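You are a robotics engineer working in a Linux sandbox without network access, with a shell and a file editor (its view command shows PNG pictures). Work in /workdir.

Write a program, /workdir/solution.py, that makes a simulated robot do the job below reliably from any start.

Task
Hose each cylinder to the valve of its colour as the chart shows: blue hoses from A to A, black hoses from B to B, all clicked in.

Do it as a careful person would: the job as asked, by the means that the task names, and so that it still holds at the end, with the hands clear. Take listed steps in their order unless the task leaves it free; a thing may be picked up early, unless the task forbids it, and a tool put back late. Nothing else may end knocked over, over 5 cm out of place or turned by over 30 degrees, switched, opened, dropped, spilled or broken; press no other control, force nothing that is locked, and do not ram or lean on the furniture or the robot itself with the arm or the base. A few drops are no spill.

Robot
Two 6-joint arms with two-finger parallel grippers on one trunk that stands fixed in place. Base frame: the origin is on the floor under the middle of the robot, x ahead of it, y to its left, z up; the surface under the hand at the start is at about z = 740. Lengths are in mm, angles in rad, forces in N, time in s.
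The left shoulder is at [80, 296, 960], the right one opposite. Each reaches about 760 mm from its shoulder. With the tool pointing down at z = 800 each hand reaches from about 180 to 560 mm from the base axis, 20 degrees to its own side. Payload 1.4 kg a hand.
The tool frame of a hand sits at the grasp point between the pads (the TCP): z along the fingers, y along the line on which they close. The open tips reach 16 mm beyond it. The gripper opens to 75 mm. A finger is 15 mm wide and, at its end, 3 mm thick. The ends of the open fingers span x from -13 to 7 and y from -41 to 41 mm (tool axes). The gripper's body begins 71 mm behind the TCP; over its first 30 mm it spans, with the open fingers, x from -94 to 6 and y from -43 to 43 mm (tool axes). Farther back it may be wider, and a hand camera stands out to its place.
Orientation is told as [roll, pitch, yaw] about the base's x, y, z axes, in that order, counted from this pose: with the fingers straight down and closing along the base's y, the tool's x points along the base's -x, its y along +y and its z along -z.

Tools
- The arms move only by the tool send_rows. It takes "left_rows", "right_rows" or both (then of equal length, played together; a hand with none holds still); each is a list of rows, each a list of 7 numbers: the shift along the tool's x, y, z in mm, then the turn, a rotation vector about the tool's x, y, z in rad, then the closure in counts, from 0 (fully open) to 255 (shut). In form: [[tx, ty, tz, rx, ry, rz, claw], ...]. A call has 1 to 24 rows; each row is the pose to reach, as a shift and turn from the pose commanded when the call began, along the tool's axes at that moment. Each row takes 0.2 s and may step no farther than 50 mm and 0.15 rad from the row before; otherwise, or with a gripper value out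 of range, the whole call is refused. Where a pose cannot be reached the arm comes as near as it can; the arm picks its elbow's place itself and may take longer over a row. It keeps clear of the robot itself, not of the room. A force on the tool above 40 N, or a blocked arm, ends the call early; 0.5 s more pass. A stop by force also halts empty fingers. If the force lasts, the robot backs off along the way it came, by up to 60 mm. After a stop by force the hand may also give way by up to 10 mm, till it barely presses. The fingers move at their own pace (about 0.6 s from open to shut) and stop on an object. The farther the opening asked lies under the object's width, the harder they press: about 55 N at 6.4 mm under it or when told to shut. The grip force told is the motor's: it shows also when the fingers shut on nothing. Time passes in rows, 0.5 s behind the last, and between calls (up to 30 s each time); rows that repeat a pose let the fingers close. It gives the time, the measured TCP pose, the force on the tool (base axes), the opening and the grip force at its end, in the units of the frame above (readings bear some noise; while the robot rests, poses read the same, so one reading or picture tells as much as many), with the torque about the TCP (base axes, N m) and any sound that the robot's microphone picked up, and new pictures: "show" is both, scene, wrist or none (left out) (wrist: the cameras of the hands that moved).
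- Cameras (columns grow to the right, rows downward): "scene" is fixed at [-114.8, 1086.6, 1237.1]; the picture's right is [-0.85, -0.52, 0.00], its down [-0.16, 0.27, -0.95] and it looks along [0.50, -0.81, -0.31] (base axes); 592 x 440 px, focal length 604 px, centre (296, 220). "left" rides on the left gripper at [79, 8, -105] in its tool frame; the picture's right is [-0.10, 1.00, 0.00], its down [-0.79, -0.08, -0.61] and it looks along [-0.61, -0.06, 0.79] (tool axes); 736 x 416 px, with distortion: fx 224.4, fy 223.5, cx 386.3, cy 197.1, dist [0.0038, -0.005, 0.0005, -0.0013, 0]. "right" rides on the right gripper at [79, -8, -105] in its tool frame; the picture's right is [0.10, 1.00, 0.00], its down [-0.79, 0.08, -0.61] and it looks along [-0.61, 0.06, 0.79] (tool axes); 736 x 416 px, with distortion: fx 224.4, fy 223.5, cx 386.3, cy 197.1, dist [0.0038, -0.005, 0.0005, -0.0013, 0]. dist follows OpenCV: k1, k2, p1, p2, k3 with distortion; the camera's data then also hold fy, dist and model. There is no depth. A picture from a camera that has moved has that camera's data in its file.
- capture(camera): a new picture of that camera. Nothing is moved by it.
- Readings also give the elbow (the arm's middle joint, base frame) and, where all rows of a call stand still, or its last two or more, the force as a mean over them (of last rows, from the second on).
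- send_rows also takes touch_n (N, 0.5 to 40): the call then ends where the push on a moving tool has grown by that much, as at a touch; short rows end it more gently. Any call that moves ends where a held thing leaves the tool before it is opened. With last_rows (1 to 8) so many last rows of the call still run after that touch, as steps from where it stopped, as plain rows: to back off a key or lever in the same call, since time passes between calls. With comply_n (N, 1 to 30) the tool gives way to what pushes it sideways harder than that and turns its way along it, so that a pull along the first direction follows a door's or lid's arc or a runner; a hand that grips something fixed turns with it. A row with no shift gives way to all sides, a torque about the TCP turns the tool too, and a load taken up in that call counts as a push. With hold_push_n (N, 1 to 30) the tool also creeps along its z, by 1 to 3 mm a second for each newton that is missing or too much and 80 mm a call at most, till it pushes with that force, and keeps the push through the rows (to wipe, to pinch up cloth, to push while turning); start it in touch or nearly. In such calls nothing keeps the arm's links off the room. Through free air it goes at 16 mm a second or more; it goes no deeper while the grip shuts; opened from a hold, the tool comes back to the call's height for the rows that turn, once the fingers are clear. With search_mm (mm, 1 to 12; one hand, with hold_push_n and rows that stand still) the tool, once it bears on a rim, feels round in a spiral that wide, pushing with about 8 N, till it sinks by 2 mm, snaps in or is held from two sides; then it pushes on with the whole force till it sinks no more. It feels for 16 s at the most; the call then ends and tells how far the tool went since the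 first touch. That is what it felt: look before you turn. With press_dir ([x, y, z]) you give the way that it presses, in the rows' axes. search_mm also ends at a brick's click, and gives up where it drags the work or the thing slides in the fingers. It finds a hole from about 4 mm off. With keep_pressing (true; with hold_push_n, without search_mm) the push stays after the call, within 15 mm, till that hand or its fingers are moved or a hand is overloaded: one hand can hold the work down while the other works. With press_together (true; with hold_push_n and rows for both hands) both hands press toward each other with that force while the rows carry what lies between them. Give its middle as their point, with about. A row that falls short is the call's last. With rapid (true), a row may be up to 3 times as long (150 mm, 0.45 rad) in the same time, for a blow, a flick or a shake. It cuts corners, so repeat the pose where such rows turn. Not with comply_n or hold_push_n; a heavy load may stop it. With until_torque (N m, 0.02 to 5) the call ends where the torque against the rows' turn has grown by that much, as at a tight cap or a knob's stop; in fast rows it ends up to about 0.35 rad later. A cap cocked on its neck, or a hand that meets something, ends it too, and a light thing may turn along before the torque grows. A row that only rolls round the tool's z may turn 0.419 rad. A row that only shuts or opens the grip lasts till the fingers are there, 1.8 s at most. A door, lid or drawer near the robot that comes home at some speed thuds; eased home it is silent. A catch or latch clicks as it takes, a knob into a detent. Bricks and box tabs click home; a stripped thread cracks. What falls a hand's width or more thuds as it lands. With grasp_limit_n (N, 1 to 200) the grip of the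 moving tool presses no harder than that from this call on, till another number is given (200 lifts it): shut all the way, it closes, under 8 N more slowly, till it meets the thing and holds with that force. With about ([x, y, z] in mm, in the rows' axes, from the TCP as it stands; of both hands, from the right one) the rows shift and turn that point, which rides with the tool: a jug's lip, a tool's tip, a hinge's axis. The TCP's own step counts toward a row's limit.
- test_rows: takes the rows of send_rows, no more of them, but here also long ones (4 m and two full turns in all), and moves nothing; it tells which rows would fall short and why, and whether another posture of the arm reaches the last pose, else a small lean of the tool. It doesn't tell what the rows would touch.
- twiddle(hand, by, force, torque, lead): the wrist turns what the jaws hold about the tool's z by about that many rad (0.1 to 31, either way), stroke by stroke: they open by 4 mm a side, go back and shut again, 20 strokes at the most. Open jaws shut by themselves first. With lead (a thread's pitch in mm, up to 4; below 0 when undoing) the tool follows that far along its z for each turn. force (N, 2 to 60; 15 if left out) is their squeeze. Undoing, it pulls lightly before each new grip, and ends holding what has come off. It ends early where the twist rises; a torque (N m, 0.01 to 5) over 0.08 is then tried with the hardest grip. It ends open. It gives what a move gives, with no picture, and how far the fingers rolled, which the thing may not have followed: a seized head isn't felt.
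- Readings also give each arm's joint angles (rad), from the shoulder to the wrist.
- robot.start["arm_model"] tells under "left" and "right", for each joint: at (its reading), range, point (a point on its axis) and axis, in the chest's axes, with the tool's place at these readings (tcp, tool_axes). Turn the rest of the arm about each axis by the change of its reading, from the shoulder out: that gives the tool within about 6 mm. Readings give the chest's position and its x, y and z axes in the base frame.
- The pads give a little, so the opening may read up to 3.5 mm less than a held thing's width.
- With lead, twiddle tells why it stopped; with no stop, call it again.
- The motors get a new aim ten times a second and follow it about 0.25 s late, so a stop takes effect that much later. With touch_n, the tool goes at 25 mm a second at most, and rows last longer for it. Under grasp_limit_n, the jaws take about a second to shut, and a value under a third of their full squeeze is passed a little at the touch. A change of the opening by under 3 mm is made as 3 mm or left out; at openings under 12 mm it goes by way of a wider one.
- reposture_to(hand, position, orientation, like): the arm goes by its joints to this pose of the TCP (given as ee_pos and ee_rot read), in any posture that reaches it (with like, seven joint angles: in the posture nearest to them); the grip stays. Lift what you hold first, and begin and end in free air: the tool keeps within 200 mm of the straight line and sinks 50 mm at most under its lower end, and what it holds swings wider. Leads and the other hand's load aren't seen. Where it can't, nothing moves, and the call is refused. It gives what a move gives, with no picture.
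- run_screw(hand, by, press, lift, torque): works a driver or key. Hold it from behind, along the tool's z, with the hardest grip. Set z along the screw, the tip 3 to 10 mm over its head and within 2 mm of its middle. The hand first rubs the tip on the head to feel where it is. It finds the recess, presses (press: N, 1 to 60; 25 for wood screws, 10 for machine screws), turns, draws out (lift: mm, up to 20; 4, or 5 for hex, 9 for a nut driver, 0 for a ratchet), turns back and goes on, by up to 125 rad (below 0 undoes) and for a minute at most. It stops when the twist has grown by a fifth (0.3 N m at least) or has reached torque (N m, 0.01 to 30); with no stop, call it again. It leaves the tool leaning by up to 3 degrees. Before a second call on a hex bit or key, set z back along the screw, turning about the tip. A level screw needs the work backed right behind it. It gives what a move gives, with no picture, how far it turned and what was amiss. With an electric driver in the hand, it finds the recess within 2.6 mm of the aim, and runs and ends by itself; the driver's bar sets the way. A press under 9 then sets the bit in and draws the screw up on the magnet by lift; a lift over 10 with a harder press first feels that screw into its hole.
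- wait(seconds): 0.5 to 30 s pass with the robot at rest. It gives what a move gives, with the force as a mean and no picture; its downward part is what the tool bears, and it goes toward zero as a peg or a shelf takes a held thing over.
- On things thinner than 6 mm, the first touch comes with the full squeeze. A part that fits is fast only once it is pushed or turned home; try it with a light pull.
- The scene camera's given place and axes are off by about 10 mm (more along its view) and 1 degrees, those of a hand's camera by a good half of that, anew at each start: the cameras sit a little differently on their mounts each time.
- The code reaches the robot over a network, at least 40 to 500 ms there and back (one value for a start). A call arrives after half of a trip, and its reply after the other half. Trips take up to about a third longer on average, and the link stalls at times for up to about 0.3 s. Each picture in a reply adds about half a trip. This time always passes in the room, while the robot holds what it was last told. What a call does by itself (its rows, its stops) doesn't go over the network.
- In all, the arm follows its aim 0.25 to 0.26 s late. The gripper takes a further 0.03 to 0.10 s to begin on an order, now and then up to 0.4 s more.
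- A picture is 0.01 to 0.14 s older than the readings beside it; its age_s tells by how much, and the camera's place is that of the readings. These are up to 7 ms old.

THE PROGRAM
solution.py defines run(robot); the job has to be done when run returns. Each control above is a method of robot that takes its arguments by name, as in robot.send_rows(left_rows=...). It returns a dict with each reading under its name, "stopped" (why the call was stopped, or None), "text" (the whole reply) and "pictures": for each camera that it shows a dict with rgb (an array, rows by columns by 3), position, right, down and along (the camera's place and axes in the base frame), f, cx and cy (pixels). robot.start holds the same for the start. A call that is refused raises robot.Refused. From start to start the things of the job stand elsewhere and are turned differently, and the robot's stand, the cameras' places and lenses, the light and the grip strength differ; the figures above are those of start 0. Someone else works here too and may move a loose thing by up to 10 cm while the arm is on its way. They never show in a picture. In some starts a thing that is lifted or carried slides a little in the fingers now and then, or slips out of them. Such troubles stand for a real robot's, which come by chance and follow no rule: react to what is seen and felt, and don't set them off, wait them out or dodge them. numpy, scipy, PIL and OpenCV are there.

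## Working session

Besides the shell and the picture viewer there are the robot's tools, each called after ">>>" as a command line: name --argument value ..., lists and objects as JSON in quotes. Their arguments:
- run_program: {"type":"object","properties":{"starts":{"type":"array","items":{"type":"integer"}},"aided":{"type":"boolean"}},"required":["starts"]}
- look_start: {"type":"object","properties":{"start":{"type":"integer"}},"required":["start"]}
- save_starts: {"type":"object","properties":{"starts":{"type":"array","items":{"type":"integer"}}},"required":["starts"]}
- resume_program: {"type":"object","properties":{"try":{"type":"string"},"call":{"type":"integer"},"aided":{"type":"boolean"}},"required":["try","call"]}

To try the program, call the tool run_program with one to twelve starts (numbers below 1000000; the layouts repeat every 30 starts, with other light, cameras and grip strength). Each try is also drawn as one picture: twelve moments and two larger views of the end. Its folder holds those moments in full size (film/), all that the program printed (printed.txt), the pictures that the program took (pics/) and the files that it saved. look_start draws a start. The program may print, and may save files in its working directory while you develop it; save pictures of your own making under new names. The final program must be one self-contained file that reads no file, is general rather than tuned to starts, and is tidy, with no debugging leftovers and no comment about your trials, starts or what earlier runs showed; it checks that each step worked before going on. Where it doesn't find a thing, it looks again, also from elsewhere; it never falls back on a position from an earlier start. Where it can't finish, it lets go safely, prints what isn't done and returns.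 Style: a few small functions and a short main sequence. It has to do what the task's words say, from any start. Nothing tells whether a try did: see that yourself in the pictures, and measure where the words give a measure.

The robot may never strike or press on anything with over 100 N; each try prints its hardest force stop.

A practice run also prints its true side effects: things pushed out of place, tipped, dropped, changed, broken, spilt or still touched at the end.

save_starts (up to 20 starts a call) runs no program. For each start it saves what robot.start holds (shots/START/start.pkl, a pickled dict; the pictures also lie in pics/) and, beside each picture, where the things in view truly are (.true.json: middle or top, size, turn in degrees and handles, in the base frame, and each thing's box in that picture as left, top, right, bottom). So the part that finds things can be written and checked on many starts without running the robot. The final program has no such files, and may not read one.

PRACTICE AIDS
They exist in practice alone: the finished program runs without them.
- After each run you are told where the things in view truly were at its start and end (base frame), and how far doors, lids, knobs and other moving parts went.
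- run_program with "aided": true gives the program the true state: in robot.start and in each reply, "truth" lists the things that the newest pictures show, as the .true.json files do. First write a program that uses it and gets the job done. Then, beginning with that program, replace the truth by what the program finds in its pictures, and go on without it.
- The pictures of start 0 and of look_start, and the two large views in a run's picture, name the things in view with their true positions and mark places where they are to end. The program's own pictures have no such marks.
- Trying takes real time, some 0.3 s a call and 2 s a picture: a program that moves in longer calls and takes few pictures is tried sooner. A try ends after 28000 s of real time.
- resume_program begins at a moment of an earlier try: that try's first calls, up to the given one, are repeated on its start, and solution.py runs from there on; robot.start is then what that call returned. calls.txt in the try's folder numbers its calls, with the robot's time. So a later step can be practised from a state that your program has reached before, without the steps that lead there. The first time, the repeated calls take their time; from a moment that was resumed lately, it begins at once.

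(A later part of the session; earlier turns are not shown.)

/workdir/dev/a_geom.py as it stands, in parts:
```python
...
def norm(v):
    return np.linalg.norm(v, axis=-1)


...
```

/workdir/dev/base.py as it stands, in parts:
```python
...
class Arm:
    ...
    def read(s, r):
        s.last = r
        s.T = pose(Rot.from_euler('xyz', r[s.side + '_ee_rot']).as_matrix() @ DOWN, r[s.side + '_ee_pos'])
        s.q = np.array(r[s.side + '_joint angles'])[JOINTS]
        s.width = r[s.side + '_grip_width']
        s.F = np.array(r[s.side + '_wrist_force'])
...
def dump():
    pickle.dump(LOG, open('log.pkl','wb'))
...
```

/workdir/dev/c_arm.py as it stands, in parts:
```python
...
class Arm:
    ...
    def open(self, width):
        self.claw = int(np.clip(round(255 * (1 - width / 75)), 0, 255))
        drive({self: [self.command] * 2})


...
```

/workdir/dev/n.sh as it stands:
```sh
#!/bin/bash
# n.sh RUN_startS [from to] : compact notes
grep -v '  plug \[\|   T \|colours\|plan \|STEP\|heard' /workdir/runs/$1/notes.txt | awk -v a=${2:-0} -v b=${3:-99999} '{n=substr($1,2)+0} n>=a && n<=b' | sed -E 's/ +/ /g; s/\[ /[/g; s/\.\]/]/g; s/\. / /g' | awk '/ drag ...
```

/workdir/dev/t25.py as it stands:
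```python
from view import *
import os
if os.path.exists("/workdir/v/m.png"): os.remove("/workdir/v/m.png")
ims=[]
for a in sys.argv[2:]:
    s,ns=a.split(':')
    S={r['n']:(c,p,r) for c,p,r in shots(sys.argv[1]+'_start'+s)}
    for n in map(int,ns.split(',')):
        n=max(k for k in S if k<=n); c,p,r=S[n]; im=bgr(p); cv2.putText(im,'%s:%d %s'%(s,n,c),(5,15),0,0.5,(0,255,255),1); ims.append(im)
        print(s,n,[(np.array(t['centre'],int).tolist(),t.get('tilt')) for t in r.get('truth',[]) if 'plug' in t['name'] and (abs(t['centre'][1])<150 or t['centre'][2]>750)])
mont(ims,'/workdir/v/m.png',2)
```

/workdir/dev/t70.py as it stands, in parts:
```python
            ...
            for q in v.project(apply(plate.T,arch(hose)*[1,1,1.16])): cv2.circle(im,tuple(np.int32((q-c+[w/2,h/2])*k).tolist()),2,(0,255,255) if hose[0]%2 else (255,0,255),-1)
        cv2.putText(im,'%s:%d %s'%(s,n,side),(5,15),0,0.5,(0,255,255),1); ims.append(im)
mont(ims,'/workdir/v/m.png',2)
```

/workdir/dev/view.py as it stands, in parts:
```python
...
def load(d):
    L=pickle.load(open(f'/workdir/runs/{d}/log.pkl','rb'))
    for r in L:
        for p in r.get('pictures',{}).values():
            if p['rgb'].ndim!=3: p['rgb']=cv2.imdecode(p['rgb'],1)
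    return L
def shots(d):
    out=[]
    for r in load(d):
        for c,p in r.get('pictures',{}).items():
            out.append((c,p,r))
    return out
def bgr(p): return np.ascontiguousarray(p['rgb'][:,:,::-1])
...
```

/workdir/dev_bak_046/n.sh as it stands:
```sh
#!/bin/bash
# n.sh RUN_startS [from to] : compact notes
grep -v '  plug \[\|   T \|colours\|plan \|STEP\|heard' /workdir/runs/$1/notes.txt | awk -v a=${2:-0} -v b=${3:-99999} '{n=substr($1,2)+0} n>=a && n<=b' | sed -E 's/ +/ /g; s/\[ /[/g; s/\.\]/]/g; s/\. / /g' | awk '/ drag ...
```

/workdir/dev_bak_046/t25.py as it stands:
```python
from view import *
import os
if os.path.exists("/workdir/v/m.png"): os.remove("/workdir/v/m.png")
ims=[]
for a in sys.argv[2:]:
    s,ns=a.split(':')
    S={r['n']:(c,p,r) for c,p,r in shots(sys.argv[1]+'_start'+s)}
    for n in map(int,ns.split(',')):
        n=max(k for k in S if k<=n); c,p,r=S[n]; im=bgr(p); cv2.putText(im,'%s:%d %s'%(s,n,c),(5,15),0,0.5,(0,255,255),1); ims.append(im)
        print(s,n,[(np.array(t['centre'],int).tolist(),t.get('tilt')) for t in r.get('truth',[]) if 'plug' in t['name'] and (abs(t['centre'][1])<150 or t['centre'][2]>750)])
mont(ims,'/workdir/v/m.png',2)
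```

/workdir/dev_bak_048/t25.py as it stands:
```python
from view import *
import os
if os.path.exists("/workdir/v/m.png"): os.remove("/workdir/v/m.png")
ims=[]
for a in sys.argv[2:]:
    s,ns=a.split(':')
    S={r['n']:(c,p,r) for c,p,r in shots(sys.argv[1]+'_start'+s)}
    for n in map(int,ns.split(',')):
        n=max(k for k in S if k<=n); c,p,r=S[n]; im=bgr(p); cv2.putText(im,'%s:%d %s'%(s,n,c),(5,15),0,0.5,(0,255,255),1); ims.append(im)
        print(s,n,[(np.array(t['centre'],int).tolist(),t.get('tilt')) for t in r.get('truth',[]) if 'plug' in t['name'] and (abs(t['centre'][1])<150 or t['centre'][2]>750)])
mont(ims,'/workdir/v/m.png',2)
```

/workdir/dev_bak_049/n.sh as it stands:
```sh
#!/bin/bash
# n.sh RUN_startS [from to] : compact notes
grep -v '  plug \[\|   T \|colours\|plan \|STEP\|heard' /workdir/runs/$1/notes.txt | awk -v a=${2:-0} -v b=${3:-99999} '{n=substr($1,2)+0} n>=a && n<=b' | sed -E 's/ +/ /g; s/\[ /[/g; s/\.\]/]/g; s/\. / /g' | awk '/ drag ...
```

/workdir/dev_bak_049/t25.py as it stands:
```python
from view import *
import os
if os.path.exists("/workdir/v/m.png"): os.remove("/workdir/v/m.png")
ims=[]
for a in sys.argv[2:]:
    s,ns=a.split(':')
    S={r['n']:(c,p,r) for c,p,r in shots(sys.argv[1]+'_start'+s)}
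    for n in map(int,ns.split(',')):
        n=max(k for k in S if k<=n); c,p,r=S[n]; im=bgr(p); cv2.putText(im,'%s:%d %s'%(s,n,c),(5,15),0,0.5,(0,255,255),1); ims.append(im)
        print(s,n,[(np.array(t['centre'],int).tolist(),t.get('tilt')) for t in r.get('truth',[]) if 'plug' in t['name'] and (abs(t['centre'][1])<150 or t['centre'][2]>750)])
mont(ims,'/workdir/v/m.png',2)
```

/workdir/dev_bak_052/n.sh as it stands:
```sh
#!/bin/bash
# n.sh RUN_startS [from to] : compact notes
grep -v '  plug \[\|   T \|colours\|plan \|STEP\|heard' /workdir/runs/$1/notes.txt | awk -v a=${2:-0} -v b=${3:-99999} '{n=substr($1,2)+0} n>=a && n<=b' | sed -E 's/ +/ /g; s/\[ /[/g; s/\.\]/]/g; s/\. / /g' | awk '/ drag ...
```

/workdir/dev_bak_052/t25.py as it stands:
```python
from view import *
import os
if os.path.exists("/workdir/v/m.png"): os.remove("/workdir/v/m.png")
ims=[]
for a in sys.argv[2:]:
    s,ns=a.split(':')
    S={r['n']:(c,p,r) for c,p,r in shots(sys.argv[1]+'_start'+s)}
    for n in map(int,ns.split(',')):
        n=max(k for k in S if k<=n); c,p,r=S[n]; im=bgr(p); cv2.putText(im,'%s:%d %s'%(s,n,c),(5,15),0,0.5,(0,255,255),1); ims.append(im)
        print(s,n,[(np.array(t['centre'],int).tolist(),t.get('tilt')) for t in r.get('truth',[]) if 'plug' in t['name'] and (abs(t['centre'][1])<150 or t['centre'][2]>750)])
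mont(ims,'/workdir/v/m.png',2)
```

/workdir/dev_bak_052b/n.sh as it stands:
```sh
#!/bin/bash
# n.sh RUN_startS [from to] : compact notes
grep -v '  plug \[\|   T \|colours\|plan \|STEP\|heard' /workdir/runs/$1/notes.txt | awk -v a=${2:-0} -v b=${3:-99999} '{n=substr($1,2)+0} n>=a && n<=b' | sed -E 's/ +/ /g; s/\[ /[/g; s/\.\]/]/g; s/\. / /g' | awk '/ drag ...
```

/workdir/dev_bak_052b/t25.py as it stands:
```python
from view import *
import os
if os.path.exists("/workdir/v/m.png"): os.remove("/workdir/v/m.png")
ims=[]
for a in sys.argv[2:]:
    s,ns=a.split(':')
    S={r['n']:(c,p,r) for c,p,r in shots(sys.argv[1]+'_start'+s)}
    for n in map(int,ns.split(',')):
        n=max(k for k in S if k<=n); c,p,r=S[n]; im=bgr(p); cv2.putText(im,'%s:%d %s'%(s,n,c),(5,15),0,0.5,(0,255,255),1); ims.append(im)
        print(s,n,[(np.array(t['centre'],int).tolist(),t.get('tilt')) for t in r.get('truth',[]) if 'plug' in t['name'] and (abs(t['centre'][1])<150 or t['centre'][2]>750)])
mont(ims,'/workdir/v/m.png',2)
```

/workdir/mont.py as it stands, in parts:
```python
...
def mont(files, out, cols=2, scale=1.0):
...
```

```bash
cd /workdir/dev; cat > t93.py <<'E'
# pulse sequences by taker/picker and grip width
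import glob,re,sys,numpy as np,collections
R=[]
for d in sorted(sum((glob.glob('/workdir/runs/%s_*'%r) for r in sys.argv[1].split(',')),[])):
    info={}; seq={}
    for l in open(d+'/notes.txt'):
        m=re.match(r'\[(\d+) \d+s\] (.*)',l)
        if not m: continue
        w=m[2].replace('[',' ').replace(']',' ').split()
        if w[0]=='STEP': h=re.search(r'\(.*?\)',m[2]).group().replace(' ','')
        if w[0]=='pick': info[w[1]]=['P',float(w[-4]),0]
        if w[0]=='take': info[w[1]]=['T',float(w[-1]),np.degrees(np.arccos(-float(w[8])))]
        if w[0]=='drag': seq[w[1]]=[]
        if w[0]=='pulse':
            s=seq[w[1]]
            if not s: R.append((d.split('/')[-1].replace('start',''),m[1],h,w[1][0],*info[w[1]],s))
            s.append((float(w[2]),float(w[-2]),w[-1]=='True'))
C=collections.defaultdict(list)
for r in R: C[r[4],r[5]<12.5].append(r)
for k,v in sorted(C.items()):
    print(k,len(v),'first click',sum(r[-1][0][2] for r in v),'never',sum(not r[-1][-1][2] for r in v))
    for r in v:
        if len(r[-1])>1: print('  ',*r[:4],r[5],'%.0f'%r[6],' '.join('%.0f:%.1f%s'%(a,b,'*'*c) for a,b,c in r[-1]))
E
python3 t93.py 052,053
```

```text
('P', False) 118 first click 113 never 0
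   052_102 912 (4,2) l 13.4 0 1:5.7 -2:10.0*
   052_71 214 (9,7) r 13.3 0 1:6.9 -2:12.1*
   052_71 493 (5,3) r 13.5 0 1:6.2 -2:10.1*
   052_74 1252 (4,2) l 13.5 0 1:6.6 -2:11.0*
   053_121 246 (8,6) l 12.8 0 1:4.1 -3:5.2 -6:6.2 -9:11.0*
('T', False) 97 first click 68 never 14
   052_105 617 (1,11) l 12.9 13 1:8.3 -2:13.2*
   052_109 597 (1,11) l 13.3 13 1:7.9 -2:11.4*
   052_109 749 (4,2) r 13.3 15 1:7.1 -2:11.0*
   052_113 113 (9,7) l 13.5 14 1:13.1 -2:14.6 -5:13.9 -8:14.1
   052_113 149 (9,7) l 13.5 14 -1:36.9 -4:5.7 3:3.2 -7:4.7
   052_113 177 (9,7) l 13.5 14 -1:29.4 -4:1.8 3:-0.2 -7:0.6
   052_113 303 (9,7) l 13.2 12 1:15.0 -2:12.2 4:12.1 -5:13.5
   052_113 325 (9,7) l 13.2 12 1:9.7 -2:7.5 4:10.6 7:10.2
   052_113 363 (9,7) l 13.2 12 3:15.0 -0:11.8 6:14.4 -3:8.9
   052_71 907 (1,11) l 13.1 13 1:3.2 -2:3.2
   052_71 940 (1,11) l 13.1 13 -1:3.3 -4:2.6
   052_71 999 (1,11) l 13.1 13 -1:3.9 -4:2.9
   052_92 113 (9,7) l 13.0 13 1:6.4 -2:10.8*
   052_92 381 (5,3) l 13.3 14 1:6.0 -2:7.9*
   052_95 547 (0,10) r 13.6 15 1:10.9 -2:14.4*
   052_96 756 (4,2) r 13.7 12 1:6.7 -2:8.7 -5:12.5*
   052_99 613 (1,11) l 13.5 14 1:7.9 -2:12.1*
   053_113 870 (4,2) r 13.8 20 1:5.2 -3:5.8 -6:9.2*
   053_121 513 (4,2) r 13.2 13 1:7.0 -3:11.5*
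   053_121 634 (0,10) r 13.5 15 1:8.0 -3:8.2 -6:8.1 -9:8.3 4:12.2*
   053_123 859 (1,11) l 13.4 16 1:7.9 -3:8.8 -6:9.0 -9:9.3 4:8.3 7:7.6 10:6.3
   053_123 893 (1,11) l 13.4 16 -3:4.9 -6:4.8 -9:5.2 -12:4.7 0:6.4 3:7.3 7:8.0
   053_123 966 (1,11) l 13.4 16 2:3.0 -1:2.5
   053_123 1129 (1,11) l 13.4 21 1:2.1 -3:1.7
   053_124 608 (1,11) l 13.7 14 1:6.4 -3:10.4*
   053_124 951 (4,2) r 13.3 15 1:4.4 -3:4.4 -6:4.2 -9:4.8 4:9.7 7:11.1 10:12.0
   053_133 641 (1,11) l 13.3 15 1:5.7 -3:6.9 -6:10.8*
   053_136 897 (8,6) r 13.1 17 1:3.8 -3:4.8 -6:6.5 -9:8.2*
   053_137 334 (9,7) l 13.2 21 1:6.1 -3:6.6 -6:10.3*
('T', True) 44 first click 21 never 9
   052_68 827 (1,11) l 11.8 12 1:5.4 -2:5.9 -5:5.4 -8:5.2
   052_68 850 (1,11) l 11.8 12 -1:5.4 -4:7.8 -7:7.6 -10:6.0
   052_68 1042 (1,11) l 11.8 15 1:6.0 -2:6.0 4:7.2 7:10.1*
   052_71 462 (5,3) l 12.1 13 1:8.2 -2:9.1 -5:9.0 -8:8.9
   052_71 1105 (1,11) l 12.1 13 1:5.4 -2:6.1 -5:4.6 -8:3.4
   052_71 1142 (1,11) l 12.1 13 -1:5.5 -4:4.2 3:7.0 6:8.2
   052_71 1179 (1,11) l 12.1 13 3:7.3 -0:7.4 -3:5.8 -7:2.1
   052_74 123 (9,7) l 12.0 14 1:7.9 -2:12.4*
   052_74 820 (5,3) r 11.7 15 1:8.8 -2:10.8 -5:11.9 -8:12.7
   052_74 854 (5,3) r 11.7 15 -3:10.3 -6:12.1 -9:13.2 -12:14.3
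   052_74 884 (5,3) r 11.7 15 -3:10.2 -6:12.5 -9:13.5 -12:15.3
   052_74 1248 (4,2) r 12.0 21 1:6.9 -2:10.3*
   052_92 1045 (1,11) l 11.9 13 1:6.5 -2:9.9*
   052_96 491 (0,10) r 11.8 14 1:9.2 -2:13.4*
   053_113 720 (1,11) l 11.9 25 1:8.1 -3:8.6 -6:9.0 -9:9.3 4:11.6*
   053_120 1094 (4,2) r 12.1 14 1:7.2 -3:7.6 -6:7.9 -9:8.0 4:8.4 7:12.0*
   053_121 895 (1,11) l 11.7 14 1:2.7 -3:8.8 -6:13.3*
   053_127 784 (4,2) r 12.2 15 1:6.0 -3:12.3*
   053_130 242 (8,6) r 11.8 15 1:6.1 -3:6.6 -6:6.3 -9:6.1 4:9.6*
   053_130 489 (4,2) r 11.8 14 1:6.7 -3:6.7 -6:6.7 -9:6.0 4:10.4*
   053_130 842 (1,11) l 11.8 13 1:7.4 -3:7.6 -6:7.6 -9:6.5 4:11.0*
   053_92 508 (4,2) r 11.9 14 1:7.5 -3:10.9*
   053_92 838 (1,11) l 11.9 14 1:5.9 -3:6.6 -6:6.2 -9:4.8 4:9.8*
```

```bash
cd /workdir/dev; cat p4.py; grep -h " plan " /workdir/runs/053_*/notes.txt | cut -c1-200; W=250 ./n.sh 053_start123 600 1010 | grep -v recall
```

```text
from p3 import *
import t69
for p in PL+[(500,-45,200,0,0),(505,135,165,0,0)]:
    put(p)
    for se in (-9,-1.02):
        G['STRAIGHT_ELBOW']=se; G['dbg']=lambda *a:o.append(' '.join(a[1:])); o=[]; P=plan(plate,HOSES)
        grip=Grip(inv(grasp(np.eye(4), TAKE_SLANT, TAKE_DEPTH)), 0)
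        el=[(arm.joints_for(plate.T@at_port(port,s[0])@holding_at(grip,TAKE_SLANT-s[1],[12,0,0]))[2],port) for h,S in P for arm,port,s in zip(arms,h,S)]
        if se==-9: first=o[0]; e0=min(el)
        elif o[0]!=first: print(p[:3],'\n  ',first,np.round(e0,2),'\n  ',o[0],np.round(min(el),2))
[43 76s] plan 9,7 0@-85/0@90 | 8,6 11@-65/294@55[-30,30] | 5,3 112@-80[-30,-30]/0@90 | 0,10 0@-90/305@80[0,-32] | 1,11 223@-35[-30,-30]/1@80 | 4,2 86@-55[-30,30]/318@35[-30,30] |
[43 72s] plan 9,7 0@-90/0@90 | 8,6 11@-65/294@55[-30,30] | 5,3 112@-80[-30,-30]/0@90 | 0,10 0@-90/406@80*[-30,-30] | 1,11 223@-35[-30,-30]/1@80 | 4,2 86@-55[-30,30]/318@35[-30,30] |
[46 88s] plan 9,7 0@-90/0@90 | 8,6 11@-65/294@55[-30,30] | 5,3 112@-80[-30,-30]/0@90 | 4,2 42@-55/294@55[-30,30] | 0,10 23@-90/305@80[0,-32] | 1,11 294@-40[-30,-30]/1@80 |
[46 87s] plan 9,7 0@-90/0@90 | 8,6 11@-65/294@55[-30,30] | 5,3 112@-80[-30,-30]/0@90 | 0,10 0@-90/305@80[0,-32] | 1,11 324@-50[-30,-30]/1@80 | 4,2 86@-55[-30,30]/328@35[-30,30] |
[45 87s] plan 9,7 0@-90/0@90 | 8,6 11@-65/294@55[-30,30] | 5,3 112@-80[-30,-30]/0@90 | 0,10 0@-90/331@80[-30,-30] | 1,11 223@-35[-30,-30]/1@80 | 4,2 86@-55[-30,30]/318@35[-30,30] |
[40 81s] plan 9,7 0@-90/0@90 | 8,6 11@-65/294@55[-30,30] | 5,3 112@-80[-30,-30]/0@90 | 4,2 42@-55/295@60[-30,30] | 0,10 23@-90/305@80[0,-32] | 1,11 614@-65*[-30,-30]/1@80 |
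[40 73s] plan 9,7 0@-90/0@90 | 8,6 11@-65/294@55[-30,30] | 5,3 112@-80[-30,-30]/0@90 | 4,2 42@-55/344@65[0,32] | 0,10 23@-90/305@80[0,-32] | 1,11 614@-65*[-30,-30]/1@80 |
[45 82s] plan 9,7 0@-90/0@90 | 8,6 11@-65/294@55[-30,30] | 5,3 112@-80[-30,-30]/0@90 | 0,10 0@-90/325@80[-30,-30] | 1,11 223@-35[-30,-30]/1@80 | 4,2 86@-55[-30,30]/318@35[-30,30] |
[43 86s] plan 9,7 0@-90/0@90 | 8,6 11@-65/294@55[-30,30] | 5,3 112@-80[-30,-30]/0@90 | 4,2 42@-55/294@55[-30,30] | 0,10 23@-90/305@80[0,-32] | 1,11 572@-60*[-30,-30]/1@80 |
[43 83s] plan 9,7 0@-90/0@90 | 8,6 11@-65/294@55[-30,30] | 5,3 112@-80[-30,-30]/0@90 | 0,10 0@-90/399@80[-30,-30] | 1,11 223@-35[-30,-30]/1@80 | 4,2 86@-55[-30,30]/318@35[-30,30] |
[40 74s] plan 9,7 0@-90/0@90 | 8,6 11@-65/294@55[-30,30] | 5,3 112@-80[-30,-30]/0@90 | 0,10 0@-90/305@80[0,-32] | 1,11 959@-70[-30,-30]/1@80 | 4,2 86@-55[-30,30]/432@65[-30,30] |
[41 74s] plan 9,7 0@-90/0@90 | 8,6 11@-65/294@55[-30,30] | 5,3 112@-80[-30,-30]/0@90 | 4,2 42@-55/344@65[0,32] | 0,10 23@-90/305@80[0,-32] | 1,11 614@-65*[-30,-30]/1@80 |
[604 967s] pick right [265 -256 747] clutter 0 0 miss [1.1 -0.2 -3.6] 13.4 [-1.1 0 2 ]
[607 980s] TIGHT travel right 12.58 17.92
[617 1004s] standing [(0.86, [266.0, -7.0, 741.0]), (0.77, [263.0, -40.0, 741.0])]
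[617 1004s] lifted 1.42
[623 1015s] take left [264.9 -9.9 740.9] axis [0.166 0.192 -0.967] miss [0.89 -0.12 0.02 -0 -0 0 ] 13.4
[627 1021s] top q0.74[-1.8 0.4] q0.52[0 -1.5]
[633 1030s] land left [10.7 2.2 5 ] [0 0 0 0 0 0] q0.62[-1.8 0.4] 13.4 3 
[644 1041s] >> stopped in row 2 (left hand): the arm was blocked; the commanded pose is now the measured one
[653 1050s] drag left 59 hole -4.2 [9.8 1.7 0.9] ..8.. 6.5:[-8 -3.3 1 ] 6.5:[-13.2 -0.7 1.1] press 6.0 side -2.3 upright 1.5
[666 1070s] land left [-3.4 0.4 0.2] [-3.4 0.3 0.3] [-3.1 0.3 -0.1] [-3 0.2 0.2] [-0.01 -0 -0.02 -0.08 -0.03 0 ] q0.49[-1.5 0.4] 13.4 3 
[672 1080s] drag left 59 hole -0.5 [-2.5 0.2 -0.6] 4.0:[-2.9 0.4 -1.2] 4.5:[-2.9 0.4 -1.3] press 8.0 side -0.2 upright 1.0
[683 1096s] land left [24.6 -12.3 10.9] [16.8 0.9 9.6] [11 3 7.2] [0 -0.01 -0.01 -0.04 0 -0 ] q0.70[-2.3 0.7] 11.8 3 
[695 1111s] drag left 59 hole -0.3 [7.6 2.4 -0.7] ..3.. 4.2:[0.2 -0.1 -1.3] 4.8:[0.1 0 -1.4] press 7.0 side 0.4 upright 0.6
[704 1125s] land left [8.5 3.4 8.5] [12.6 -2.2 7.9] [-0 -0.01 0 -0.06 -0 -0 ] q0.55[-2.3 0.7] 11.8 3 
[716 1140s] drag left 59 hole -0.1 [9.2 -4.7 -0.8] ..3.. 4.2:[-1.8 0.5 -2.2] 4.2:[-1.6 -0.5 -2.3] press 7.0 side 0.3 upright 1.2
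[723 1151s] land left [10.6 -4 6.4] [-0 -0.01 0 -0.06 -0 -0 ] q0.56[-2.3 0.7] 11.8 3 
[745 1175s] drag left 59 hole -0.4 [9.4 -3.5 -0.7] ..8.. 5.5:[-2.5 -0.3 -1.1] 6.0:[-2.5 -0.3 -1.1] press 4.0 side 1.2 upright 0.7
[782 1224s] MISHAP a plug did not go into its port
[796 1258s] standing [(0.84, [261.0, 3.0, 741.0]), (0.7, [246.0, -24.0, 741.0])]
[796 1258s] lifted 1.35
[801 1267s] take left [258.4 6 742 ] axis [0.213 0.176 -0.961] miss [-2.48 1.35 -0.32 -0 -0.01 0 ] 13.4
[805 1273s] top q0.65[-1.5 0 ] q0.48[0 -1.5]
[811 1282s] land left [10.3 -0.2 4.6] [0 0 0 0 0 0] q0.61[-1.5 0 ] 13.4 3 
[833 1306s] drag left 59 hole -5.0 [10.1 -0.7 1.6] ..8.. 6.0:[-6.3 0.2 0.8] 6.0:[-6.4 0.2 0.8] press 6.0 side 0.8 upright 5.1
[840 1314s] land right [15.6 3 7.1] [11.9 0.4 5.8] [-0 -0 -0 0 -0.01 0 ] q0.45[0 -1.5] 13.4 1 
[858 1333s] drag right 56 hole 0.8 [9.9 1.8 -1.2] ..6.. 5.0:[-0.1 0.1 -0.9] 5.5:[-0.4 0.1 -0.8] press 6.0 side -0.6 upright 5.4
[859 1336s] pulse left 0.6 25 [-1 -0.5 -1.8] [-0.4 -0.2 -4.4] sunk 7.9 False
[861 1340s] pulse left -2.6 22 [0.5 -1.5 -4.1] [1.1 -2.1 -5.3] sunk 8.8 False
[863 1345s] pulse left -5.7 22 [1.6 -1 -5 ] [1.4 -0.3 -5.4] sunk 9.0 False
[865 1350s] pulse left -8.9 22 [2.9 -1.7 -5.3] [3 -2.2 -5.7] sunk 9.3 False
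[867 1356s] pulse left 3.7 22 [2.3 -2.3 -4.9] [2.3 -2.1 -4.7] sunk 8.3 False
[869 1361s] pulse left 6.9 28 [2.6 -2.1 -4 ] [2.9 -2.6 -4.1] sunk 7.6 False
[871 1366s] pulse left 10.0 28 [3.1 -2.2 -2.9] [3.3 -2.3 -2.7] sunk 6.3 False
[878 1376s] land left [9.6 -0.4 6.1] [0 0 0 0 0 0] q0.38[-1.8 0 ] 11.8 3 
[892 1394s] drag left 59 hole 1.3 [5.1 0.4 -1.4] ..4.. 5.0:[0 -0.3 -2.3] 5.0:[0 -0.3 -2.4] press 6.0 side 0.0 upright 5.5
[893 1396s] pulse left -2.9 24 [5.1 -1.2 -5.4] [10.4 -1.6 -4.7] sunk 4.9 False
[895 1401s] pulse left -6.0 22 [10.9 -2.2 -4.4] [10.9 -1 -4.6] sunk 4.8 False
[897 1405s] pulse left -9.2 22 [11.4 -1.2 -4.2] [12.5 -3.3 -5.1] sunk 5.2 False
[899 1410s] pulse left -12.3 22 [13.1 -3 -4.2] [12.8 -2.6 -4.5] sunk 4.7 False
[901 1416s] pulse left 0.3 22 [12.3 -2.9 -6 ] [12.4 -2.9 -6.2] sunk 6.4 False
[903 1421s] pulse left 3.4 28 [12 -2.8 -6.8] [12.7 -1 -7.1] sunk 7.3 False
[905 1426s] pulse left 6.6 28 [12.5 -2.8 -7.5] [12.7 -2.6 -7.8] sunk 8.0 False
[914 1439s] land left [6 0.8 3.8] [12.9 -0.1 7.1] [-0.01 -0 0 -0.02 0 0 ] q0.30[-2.8 0.1] 11.8 3 
[922 1450s] drag left 59 hole 3.0 [1.3 -4.7 -8.2] ..1.. 4.0:[3.3 -2.6 -3 ] 4.5:[3.7 -2.4 -1.5] press 6.0 side 1.5 upright -6.0
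[929 1461s] land left [9.9 0.6 4.8] [-0.01 -0 0 -0.02 0 0 ] q0.32[-4.3 0.1] 11.8 3 
[937 1472s] drag left 59 hole 3.0 [5.5 -1.9 -8.1] ..1.. 4.5:[4.8 -1.3 -7.4] 5.0:[4.7 -1.3 -7.3] press 8.0 side 1.0 upright -1.0
[944 1483s] land left [10 2.1 5.8] [-0.01 -0 0 -0.02 0 0 ] q0.33[-5.3 0.1] 11.8 3 
[950 1493s] drag left 59 hole 3.0 [0 -1.1 -7.6] 3.8:[-2.7 0.1 -8.8] 3.8:[-2.9 0 -8.7]? press 7.0 side 0.3 upright 0.4
[957 1504s] land left [13.2 -1.7 7.7] [-0.01 -0 0 -0.02 0 0 ] q0.35[-7.8 0 ] 11.8 3 
[965 1515s] drag left 59 hole 3.0 [1.4 -4.4 -5.4] ..1..? 3.8:[-3.2 -0.2 -8.9]? 4.2:[-3.3 -0.3 -8.8]? press 7.0 side -0.5 upright 2.8
[966 1518s] pulse left 2.3 25 [0.8 1.6 -6.4] [1.7 1.8 -6.7] sunk 3.0 False
[968 1523s] pulse left -0.9 25 [1.7 1.6 -6 ] [1.8 0.8 -6.1] sunk 2.5 False
[1003 1567s] MISHAP a plug did not go into its port
```

```bash
cd /workdir/runs; grep -h " pulse " 053_*/notes.txt | awk '{c[$6" "$NF]++} END{for(k in c) print k,c[k]}' | sort -n; for s in 130 92 121; do grep -B3 -A0 " pulse left" 053_start$s/notes.txt | grep "pulse left\|drag left\|out of" | tail -7 | cut -c1-150; done; cd ../dev; python3 t25.py 053 123:632,643,832,892
```

```text
20 False 4
22 False 23
22 True 7
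24 False 4
25 False 18
25 True 103
26 False 9
26 True 1
27 False 5
27 True 1
28 False 9
28 True 6
[671 954s] pulse left 0.6 25 [ 2.4  1.1 -4.4] [ 2.7  1.2 -8.8] sunk 9.7 True
[824 1176s] drag left 59 hole -3.3 [ 9.5 -0.5  0.5] 3.5:[ 8.1 -0.5  1.2] 4.0:[ 6.5 -0.4  1.4] 4.0:[ 5.4 -0.3  1.3] 4.5:[ 4.2 -0.   1.3] 5.0:[ 2.6 -0.2
[842 1194s] pulse left 0.6 24 [-3.6  0.6 -2.6] [-2.8 -0.1 -3.7] sunk 7.4 False
[844 1199s] pulse left -2.6 22 [-3.   0.5 -3.6] [-1.9 -1.3 -3.8] sunk 7.6 False
[846 1203s] pulse left -5.7 22 [-2.5  0.3 -3.8] [-2.4  0.1 -3.8] sunk 7.6 False
[848 1207s] pulse left -8.9 22 [-1.9  0.9 -2.9] [-2.1  0.7 -2.7] sunk 6.5 False
[850 1213s] pulse left 3.7 22 [-1.8 -0.9 -3.6] [-2.6  0.1 -7.3] sunk 11.0 True
[687 1017s] pulse left 0.6 25 [ 1.5 -1.  -3.7] [ 1.6 -0.7 -8.6] sunk 9.6 True
[818 1208s] drag left 59 hole -3.6 [10.7 -0.1  0.7] 3.5:[9.6 0.1 1.2] 4.0:[8.8 0.1 1.4] 4.5:[7.8 0.1 1.6] 5.0:[7.1 0.2 1.6] 5.5:[5.5 0.3 1.8] 5.5:[ 3.
[838 1229s] pulse left 0.6 22 [-3.9  0.9 -1.8] [-2.8 -1.  -2.6] sunk 5.9 False
[840 1233s] pulse left -2.6 22 [-3.4  0.5 -2.8] [-3.2  0.1 -3.4] sunk 6.6 False
[842 1238s] pulse left -5.7 20 [-2.9  0.4 -3. ] [-2.8  0.5 -3. ] sunk 6.2 False
[844 1242s] pulse left -8.9 20 [-3.1  0.9 -1.8] [-2.8  0.7 -1.6] sunk 4.8 False
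[846 1248s] pulse left 3.7 22 [-2.4 -0.8 -2.4] [-2.6 -0.3 -6.5] sunk 9.8 True
[378 594s] pulse left 0.6 25 [-0.   0.6 -5.2] [  0.9   0.6 -10. ] sunk 12.6 True
[517 812s] pulse left 0.6 25 [ 1.1  0.2 -5.5] [  1.3   0.3 -10.3] sunk 10.9 True
[644 999s] pulse left 0.6 25 [ 0.4  0.2 -4.5] [ 0.5  0.4 -9.2] sunk 10.8 True
[895 1378s]   >> left hand out of reach, approached as far as the arm can: row 5 (row 5: the arm would meet the robot's body; short by 8.0 mm and 0.03
[895 1378s] pulse left 0.6 24 [-4.7  1.5 -0.6] [-2.4  2.1  0.9] sunk 2.7 False
[897 1382s] pulse left -2.6 22 [-4.4  2.5 -3.4] [-4.6  3.  -5.2] sunk 8.8 False
[899 1387s] pulse left -5.7 22 [-4.5  3.  -5.9] [-4.5  2.5 -9.7] sunk 13.3 True
123 630 [([506, 94, 787], 2), ([450, -44, 787], 3), ([394, 95, 787], 2), ([506, -44, 787], 3), ([450, -139, 788], 3), ([506, 42, 787], 3), ([394, -140, 787], 2), ([450, 43, 787], 1)]
123 643 [([506, 94, 787], 2), ([450, -44, 787], 3), ([394, 95, 787], 2), ([506, -44, 787], 3), ([450, -139, 788], 3), ([506, 42, 787], 3), ([394, -140, 787], 2), ([450, 43, 787], 1)]
123 831 [([506, 94, 787], 2), ([450, -44, 787], 3), ([394, 95, 787], 2), ([506, -44, 788], 3), ([450, -139, 788], 3), ([506, 42, 787], 3), ([394, -139, 787], 2), ([450, 43, 787], 2)]
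123 890 [([506, 94, 787], 2), ([450, -44, 787], 3), ([394, 95, 787], 2), ([506, -44, 788], 3), ([450, -139, 788], 3), ([506, 42, 788], 3), ([394, -139, 787], 3), ([450, 42, 787], 2)]
```

View /workdir/v/m.png

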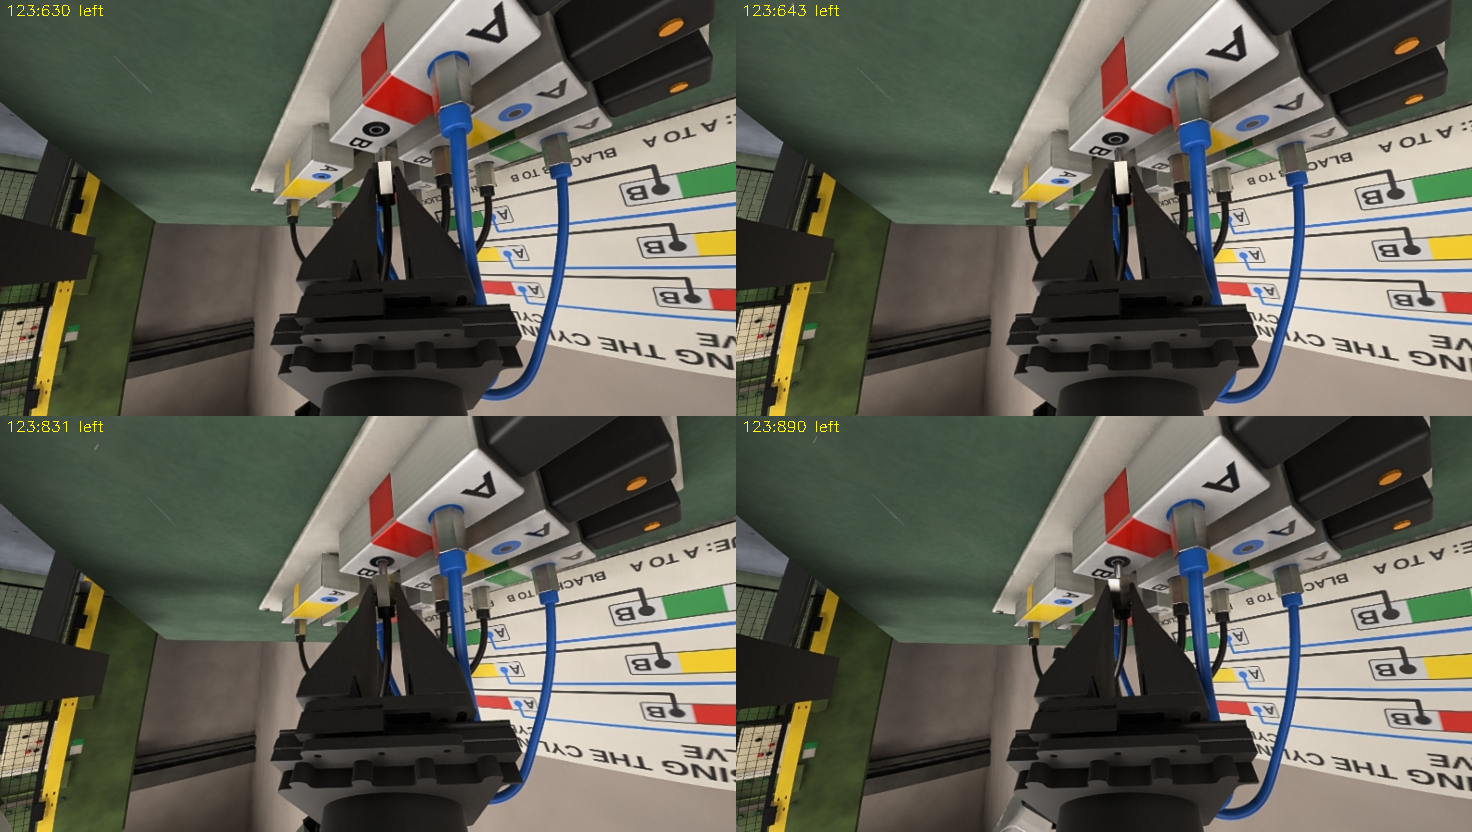

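```bash
cd /workdir/dev; cat > t94.py <<'E'
# first landing height per grip against clicks
import glob,re,sys,numpy as np,collections
R=[]
for d in sorted(sum((glob.glob('/workdir/runs/%s_*'%r) for r in sys.argv[1].split(',')),[])):
    info={}
    for l in open(d+'/notes.txt'):
        m=re.match(r'\[(\d+) \d+s\] (.*)',l)
        if not m: continue
        w=m[2].replace('[',' ').replace(']',' ').split()
        if w[0]=='STEP': h=re.search(r'\(.*?\)',m[2]).group().replace(' ',''); col=w[3]
        if w[0]=='lifted': lifted=float(w[1])
        if w[0]=='pick': info[w[1]]=dict(k='P',w=float(w[-4]),p=[],s=[]); 
        if w[0]=='take': info[w[1]]=dict(k='T',w=float(w[-1]),p=[],s=[],lifted=lifted,miss=np.array(w[10:13],float))
        if w[0]=='land': info[w[1]].setdefault('q',re.search(r'q[\d.]+\[(.*?)\]',m[2])[1].split())
        if w[0]=='drag':
            i=info[w[1]]
            if not i['s']: i.update(d=d.split('/')[-1].replace('start',''),n=m[1],h=h,side=w[1][0],col=col,x=float(w[5]),z=float(w[7])); R.append(i)
            i['s'].append(float(w[-1]))
        if w[0]=='pulse': info[w[1]]['p'].append((float(w[2]),w[-1]=='True'))
np.set_printoptions(precision=1,suppress=True)
for k in 'PT':
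  for col in('blue','black'):
    for side in 'lr':
        v=[r for r in R if r['k']==k and r['side']==side and r['col']==col]
        if len(v)>3: print(k,col,side,len(v),'z',np.percentile([r['z'] for r in v],[0,10,50,90,100]),'along',np.percentile([float(r['q'][0]) for r in v],[10,50,90]),'across',np.percentile([float(r['q'][1]) for r in v],[10,50,90]))
T=[r for r in R if r['k']=='T']
for lo,hi in((-9,-1.5),(-1.5,-0.7),(-0.7,0),(0,0.6),(0.6,1.2),(1.2,9)):
    for flat in (0,1):
        v=[r for r in T if lo<=r['z']<hi and (r['w']<12.5)==flat]
        print(lo,hi,'flat' if flat else 'corn',len(v),'seat1',sum(r['s'][0]>2.5 for r in v),'click1',sum(bool(r['p']) and r['p'][0][1] for r in v),'ever',sum(any(c for _,c in r['p']) for r in v),'tilts',[round(a) for r in v for a,c in r['p'][1:] if c])
import pickle; pickle.dump(R,open('/workdir/v/grips.pkl','wb'))
E
python3 t94.py 052,053
```

```text
P blue l 60 z [-2.8 -2.2 -1.6 -0.9 -0.2] along [-0.   1.5  3. ] across [0.2 1.  1.7]
P black r 66 z [-2.  -1.7 -1.2 -0.3  1. ] along [-1.5  0.5  2.1] across [-2.2 -1.5 -0.7]
T blue r 61 z [-2.  -0.6  0.4  1.1  1.6] along [-1.2  0.   1.3] across [-1.2 -0.7 -0.2]
T black l 72 z [-16.5  -1.1   0.3   1.3   3.2] along [-2.3 -1.   0.2] across [-0.5  0.4  1. ]
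-9 -1.5 corn 4 seat1 3 click1 1 ever 2 tilts [-2]
-9 -1.5 flat 1 seat1 0 click1 0 ever 0 tilts []
-1.5 -0.7 corn 6 seat1 6 click1 4 ever 6 tilts [-3, -6]
-1.5 -0.7 flat 5 seat1 5 click1 5 ever 5 tilts []
-0.7 0 corn 14 seat1 13 click1 11 ever 13 tilts [-2, -2]
-0.7 0 flat 9 seat1 8 click1 4 ever 7 tilts [-2, -2, -3]
0 0.6 corn 29 seat1 28 click1 24 ever 27 tilts [-2, -5, -6]
0 0.6 flat 7 seat1 7 click1 3 ever 7 tilts [7, -2, 4, 4]
0.6 1.2 corn 30 seat1 27 click1 24 ever 28 tilts [-2, -3, -6, -9]
0.6 1.2 flat 11 seat1 10 click1 6 ever 11 tilts [-1, -2, -3, 4, 4]
1.2 9 corn 11 seat1 10 click1 4 ever 7 tilts [-2, -2, 4]
1.2 9 flat 8 seat1 4 click1 2 ever 5 tilts [4, 7, -6]
```

```bash
cd /workdir/dev; cat > t95.py <<'E'
import pickle,sys,glob,re,numpy as np
np.set_printoptions(precision=1,suppress=True)
GR={(r['d'],int(r['n'])):r for r in pickle.load(open('/workdir/v/grips.pkl','rb')) if r['k']=='T'}
rows=[]
for d in sorted(glob.glob('/workdir/runs/05[23]_*')):
    L=pickle.load(open(d+'/log.pkl','rb')); name=d.split('/')[-1].replace('start','')
    truth={r['n']:r['truth'] for r in L if r.get('truth')}
    st=[r for r in L if r.get('tag')=='cal'][0]['st']; pl=st['place']
    if not rows: print({t['name'] for T in truth.values() for t in T})
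    P=np.array([[x,y] for x in(-56,0,56) for y in(119,67,-21,-116)]); c,s=np.cos(pl[3]),np.sin(pl[3]); P=P@np.array([[c,s],[-s,c]])+pl[:2]
    plugged={tuple(t['centre'][:2]) for T in truth.values() for t in T if 'plug' in t['name'] and 786<t['centre'][2]<789.5 and t['tilt']<6}
    if len(plugged)<3: continue
    plugged=np.array(list(plugged)); dd=P[None]-plugged[:,None]; k=np.linalg.norm(dd,axis=2).argmin(1); off=dd[np.arange(len(k)),k]; ok=np.linalg.norm(off,axis=1)<26
    A=np.c_[np.ones(ok.sum()),plugged[ok,0]]
    offx=np.median(off[ok,0]); offy=np.median(off[ok,1]); 
    for l in open(d+'/notes.txt'):
        m=re.match(r'\[(\d+) \d+s\] (.*)',l)
        if not m: continue
        w=m[2].replace('[',' ').replace(']',' ').split(); n=int(m[1])
        if w[0]=='take':
            tip=np.array(w[2:5],float); ax=np.array(w[6:9],float); c=tip-19*ax; s=1 if w[1]=='left' else -1
            k=max((k for k in truth if k<n),default=None)
            t=min((t for t in truth[k] if 'plug' in t['name']),key=lambda t:np.linalg.norm(t['centre']-c))
            e=c-t['centre']; e[0]-=offx; e[1]-=offy+pl[3]*(c[0]-pl[0])
            g=[v for (dn,nn),v in GR.items() if dn==name and 0<nn-n<90 and v['side']==w[1][0]]
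            if np.linalg.norm(e)<15 and g: rows.append((s,s*e[1],e[2],np.degrees(np.arccos(-ax[2]))-t['tilt'],g[0]['z'],g[0]['miss'][2],g[0]['lifted'],float(g[0]['q'][0]),float(g[0]['w']),t['tilt']))
R=np.array(rows); R=R[abs(R[:,4])<3]
for s in(1,-1):
    v=R[R[:,0]==s]; print(s,len(v),'toward taker, z, tilt err, landing z, miss z, lifted, along, w, tilt'); print(np.percentile(v[:,1:],[10,50,90],axis=0))
np.set_printoptions(precision=2); print(np.corrcoef(R[:,1:].T)[3])
E
python3 t95.py
```

```text
{'black hose plug', 'blue hose plug', 'blue air hose', 'black air hose'}
1 47 toward taker, z, tilt err, landing z, miss z, lifted, along, w, tilt
[[-3.   0.7 -1.2 -1.  -0.5  1.  -2.  11.9 12. ]
 [-0.3  1.3  0.1  0.2  0.5  2.  -0.8 13.3 14. ]
 [ 0.9  2.3  1.7  1.1  0.9  4.4  0.3 13.7 15.4]]
-1 64 toward taker, z, tilt err, landing z, miss z, lifted, along, w, tilt
[[-2.5  0.6 -0.1 -0.6 -0.2 -0.8 -1.1 11.9 12. ]
 [ 0.9  1.2  1.2  0.5  0.4  0.8  0.  13.3 13. ]
 [ 3.1  1.9  2.9  1.1  1.   2.7  1.4 13.7 15. ]]
[ 0.68 -0.11  0.45  1.    0.01 -0.42  0.28 -0.02 -0.17]
```

```bash
cd /workdir/dev; cat > t96.py <<'E'
# forces during withdrawals
import pickle,sys,glob,re,numpy as np
np.set_printoptions(precision=1,suppress=True,linewidth=200)
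allf=[]
for d in sorted(glob.glob('/workdir/runs/%s_*'%sys.argv[1])):
    L=pickle.load(open(d+'/log.pkl','rb')); notes=open(d+'/notes.txt').read()
    calls={r['n']:r for r in L if r.get('call')=='send_rows'}
    for o in [r['n'] for r in L if r.get('tag')=='open']:
        seq={'left':[],'right':[]}; n=o+1
        while n<o+200:
            r=calls.get(n); n+=1
            if r is None: continue
            rows=next(iter(r['kw'].items()))
            if len(rows[1])>1 and not 'recall' in ''.join(re.findall(r'\[%d \d+s\].*'%(n-1),notes)): break
            s=rows[0][:-5]; seq[s].append((n-1,r[s+'_wrist_force'],r[s+'_torque'],'pop' in r['text']))
        for s,v in seq.items():
            if not v: continue
            F=np.array([x[1] for x in v]); m=np.linalg.norm(F,axis=1).max(); allf.append(m)
            if m>float(sys.argv[2]): print(d.split('start')[1],v[0][0],s[0],' '.join('%.0f/%.0f%s'%(np.hypot(*x[1][:2]),x[1][2],'POP'*x[3]) for x in v[:34]))
print(len(allf),np.percentile(allf,[10,25,50,75,90,95]))
E
python3 t96.py 053 6.5
```

```text
113 145 l 1/-1 6/-1 6/-1 2/-0 5/-1 1/-2 4/-1 2/-1 3/-1 7/1 5/1 3/-1 0/-1 4/-2 1/0
124 868 r 9/-8 9/-8 11/-13 1/0 1/-0 1/0 1/-1 1/0 1/-2 4/-0 1/-0 2/0 2/-3 1/1 2/0 1/1 2/-1 2/-1 2/0 3/-0 0/-1 2/0 1/-0 4/-2 1/-1 0/1
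124 1122 r 0/-2 2/-3 1/-4 1/-4 1/-6 1/-4 3/-4 3/-6 5/-8 8/-9 2/-1 3/-1 0/-1 1/-1 1/-2 1/-1 0/-1 1/0 1/-1 1/-1 1/-1
133 134 l 1/-0 2/0 1/-1 1/0 2/-0 3/-0 2/-1 1/0 6/-1 2/0 6/-2 5/-0 6/-2
133 479 r 5/-1 1/-2 2/-2 3/-2 3/-5 3/-8 5/-4 4/-4 3/-5 3/-5 8/-8 7/-10 2/-5 5/-12 7/-5 8/-8 7/-5 4/-9 5/-2 7/-6 4/-0 1/-0 1/-0 1/-1 6/-0 6/-0 6/0 3/-1 3/-1 5/-1 5/-2 3/-0 2/0
137 205 l 2/-1 6/-1 2/0 1/0 6/-0 2/-0 3/-1 5/0 3/-0 3/0 7/-2 3/-1 5/-1
137 753 r 2/-2 1/-0 3/-1 0/-0 0/-1 3/-1 2/-1 4/-1 0/-1 3/-2 4/-2 4/-0 5/-1 6/-3 1/-2
92 531 r 1/-2 2/-2 1/-2 0/-3 0/-5 1/-2 1/-3 2/-2 1/-2 2/-2 3/-4 2/-3 2/-7 4/-12 3/-6 2/-6 3/-8 2/-6 4/-7 5/-8 3/-10 5/-14 1/0POP 1/-1 1/-2 0/-0 1/-1 1/-2 1/-1 2/-2
132 [2.8 3.1 3.6 4.5 5.9 6.5]
```

```bash
cd /workdir/dev; for s in 92 124 130 133 137; do grep "withdraw\|held" /workdir/runs/053_start$s/notes.txt | head -4 | cut -c1-100; done; python3 - <<'E'
import sys; sys.argv=['']
from view import *
ims=[]
for s,k in ((92,0),(124,0),(130,0),(133,0),(137,0)):
    import re
    n=int(re.findall(r'\[(\d+) \d+s\] withdraw',open('/workdir/runs/053_start%d/notes.txt'%s).read())[k])
    S={r['n']:(c,p) for c,p,r in shots('053_start%d'%s)}
    for m in (n+1,n+2):
        c,p=S[m]; im=bgr(p); cv2.putText(im,'%s:%d %s'%(s,m,c),(5,15),0,0.5,(0,255,255),1); ims.append(im[60:,60:-60] if 0 else im)
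mont(ims[:8],'/workdir/v/m.png',2)
E
```

```text
[536 795s]   held right [13, 25]
[536 795s] withdraw right 11/0
[547 804s]   held right [19, 32]
[547 804s] withdraw right 30/0
[873 1366s]   held right [22]
[873 1366s] withdraw right 11/0
[877 1368s]   held right [23]
[879 1370s]   held right [22]
[525 756s]   held right [2, 7, 17, 27]
[525 756s] withdraw right 11/0
[485 733s]   held right [12, 19, 31]
[485 733s] withdraw right 11/0
[493 739s]   held right [17, 16, 18, 19, 23]
[495 741s]   held right [28]
[479 756s]   held right [18, 29]
[479 756s] withdraw right 11/0
[488 764s]   held right [24]
[488 764s] withdraw right 28/0
```

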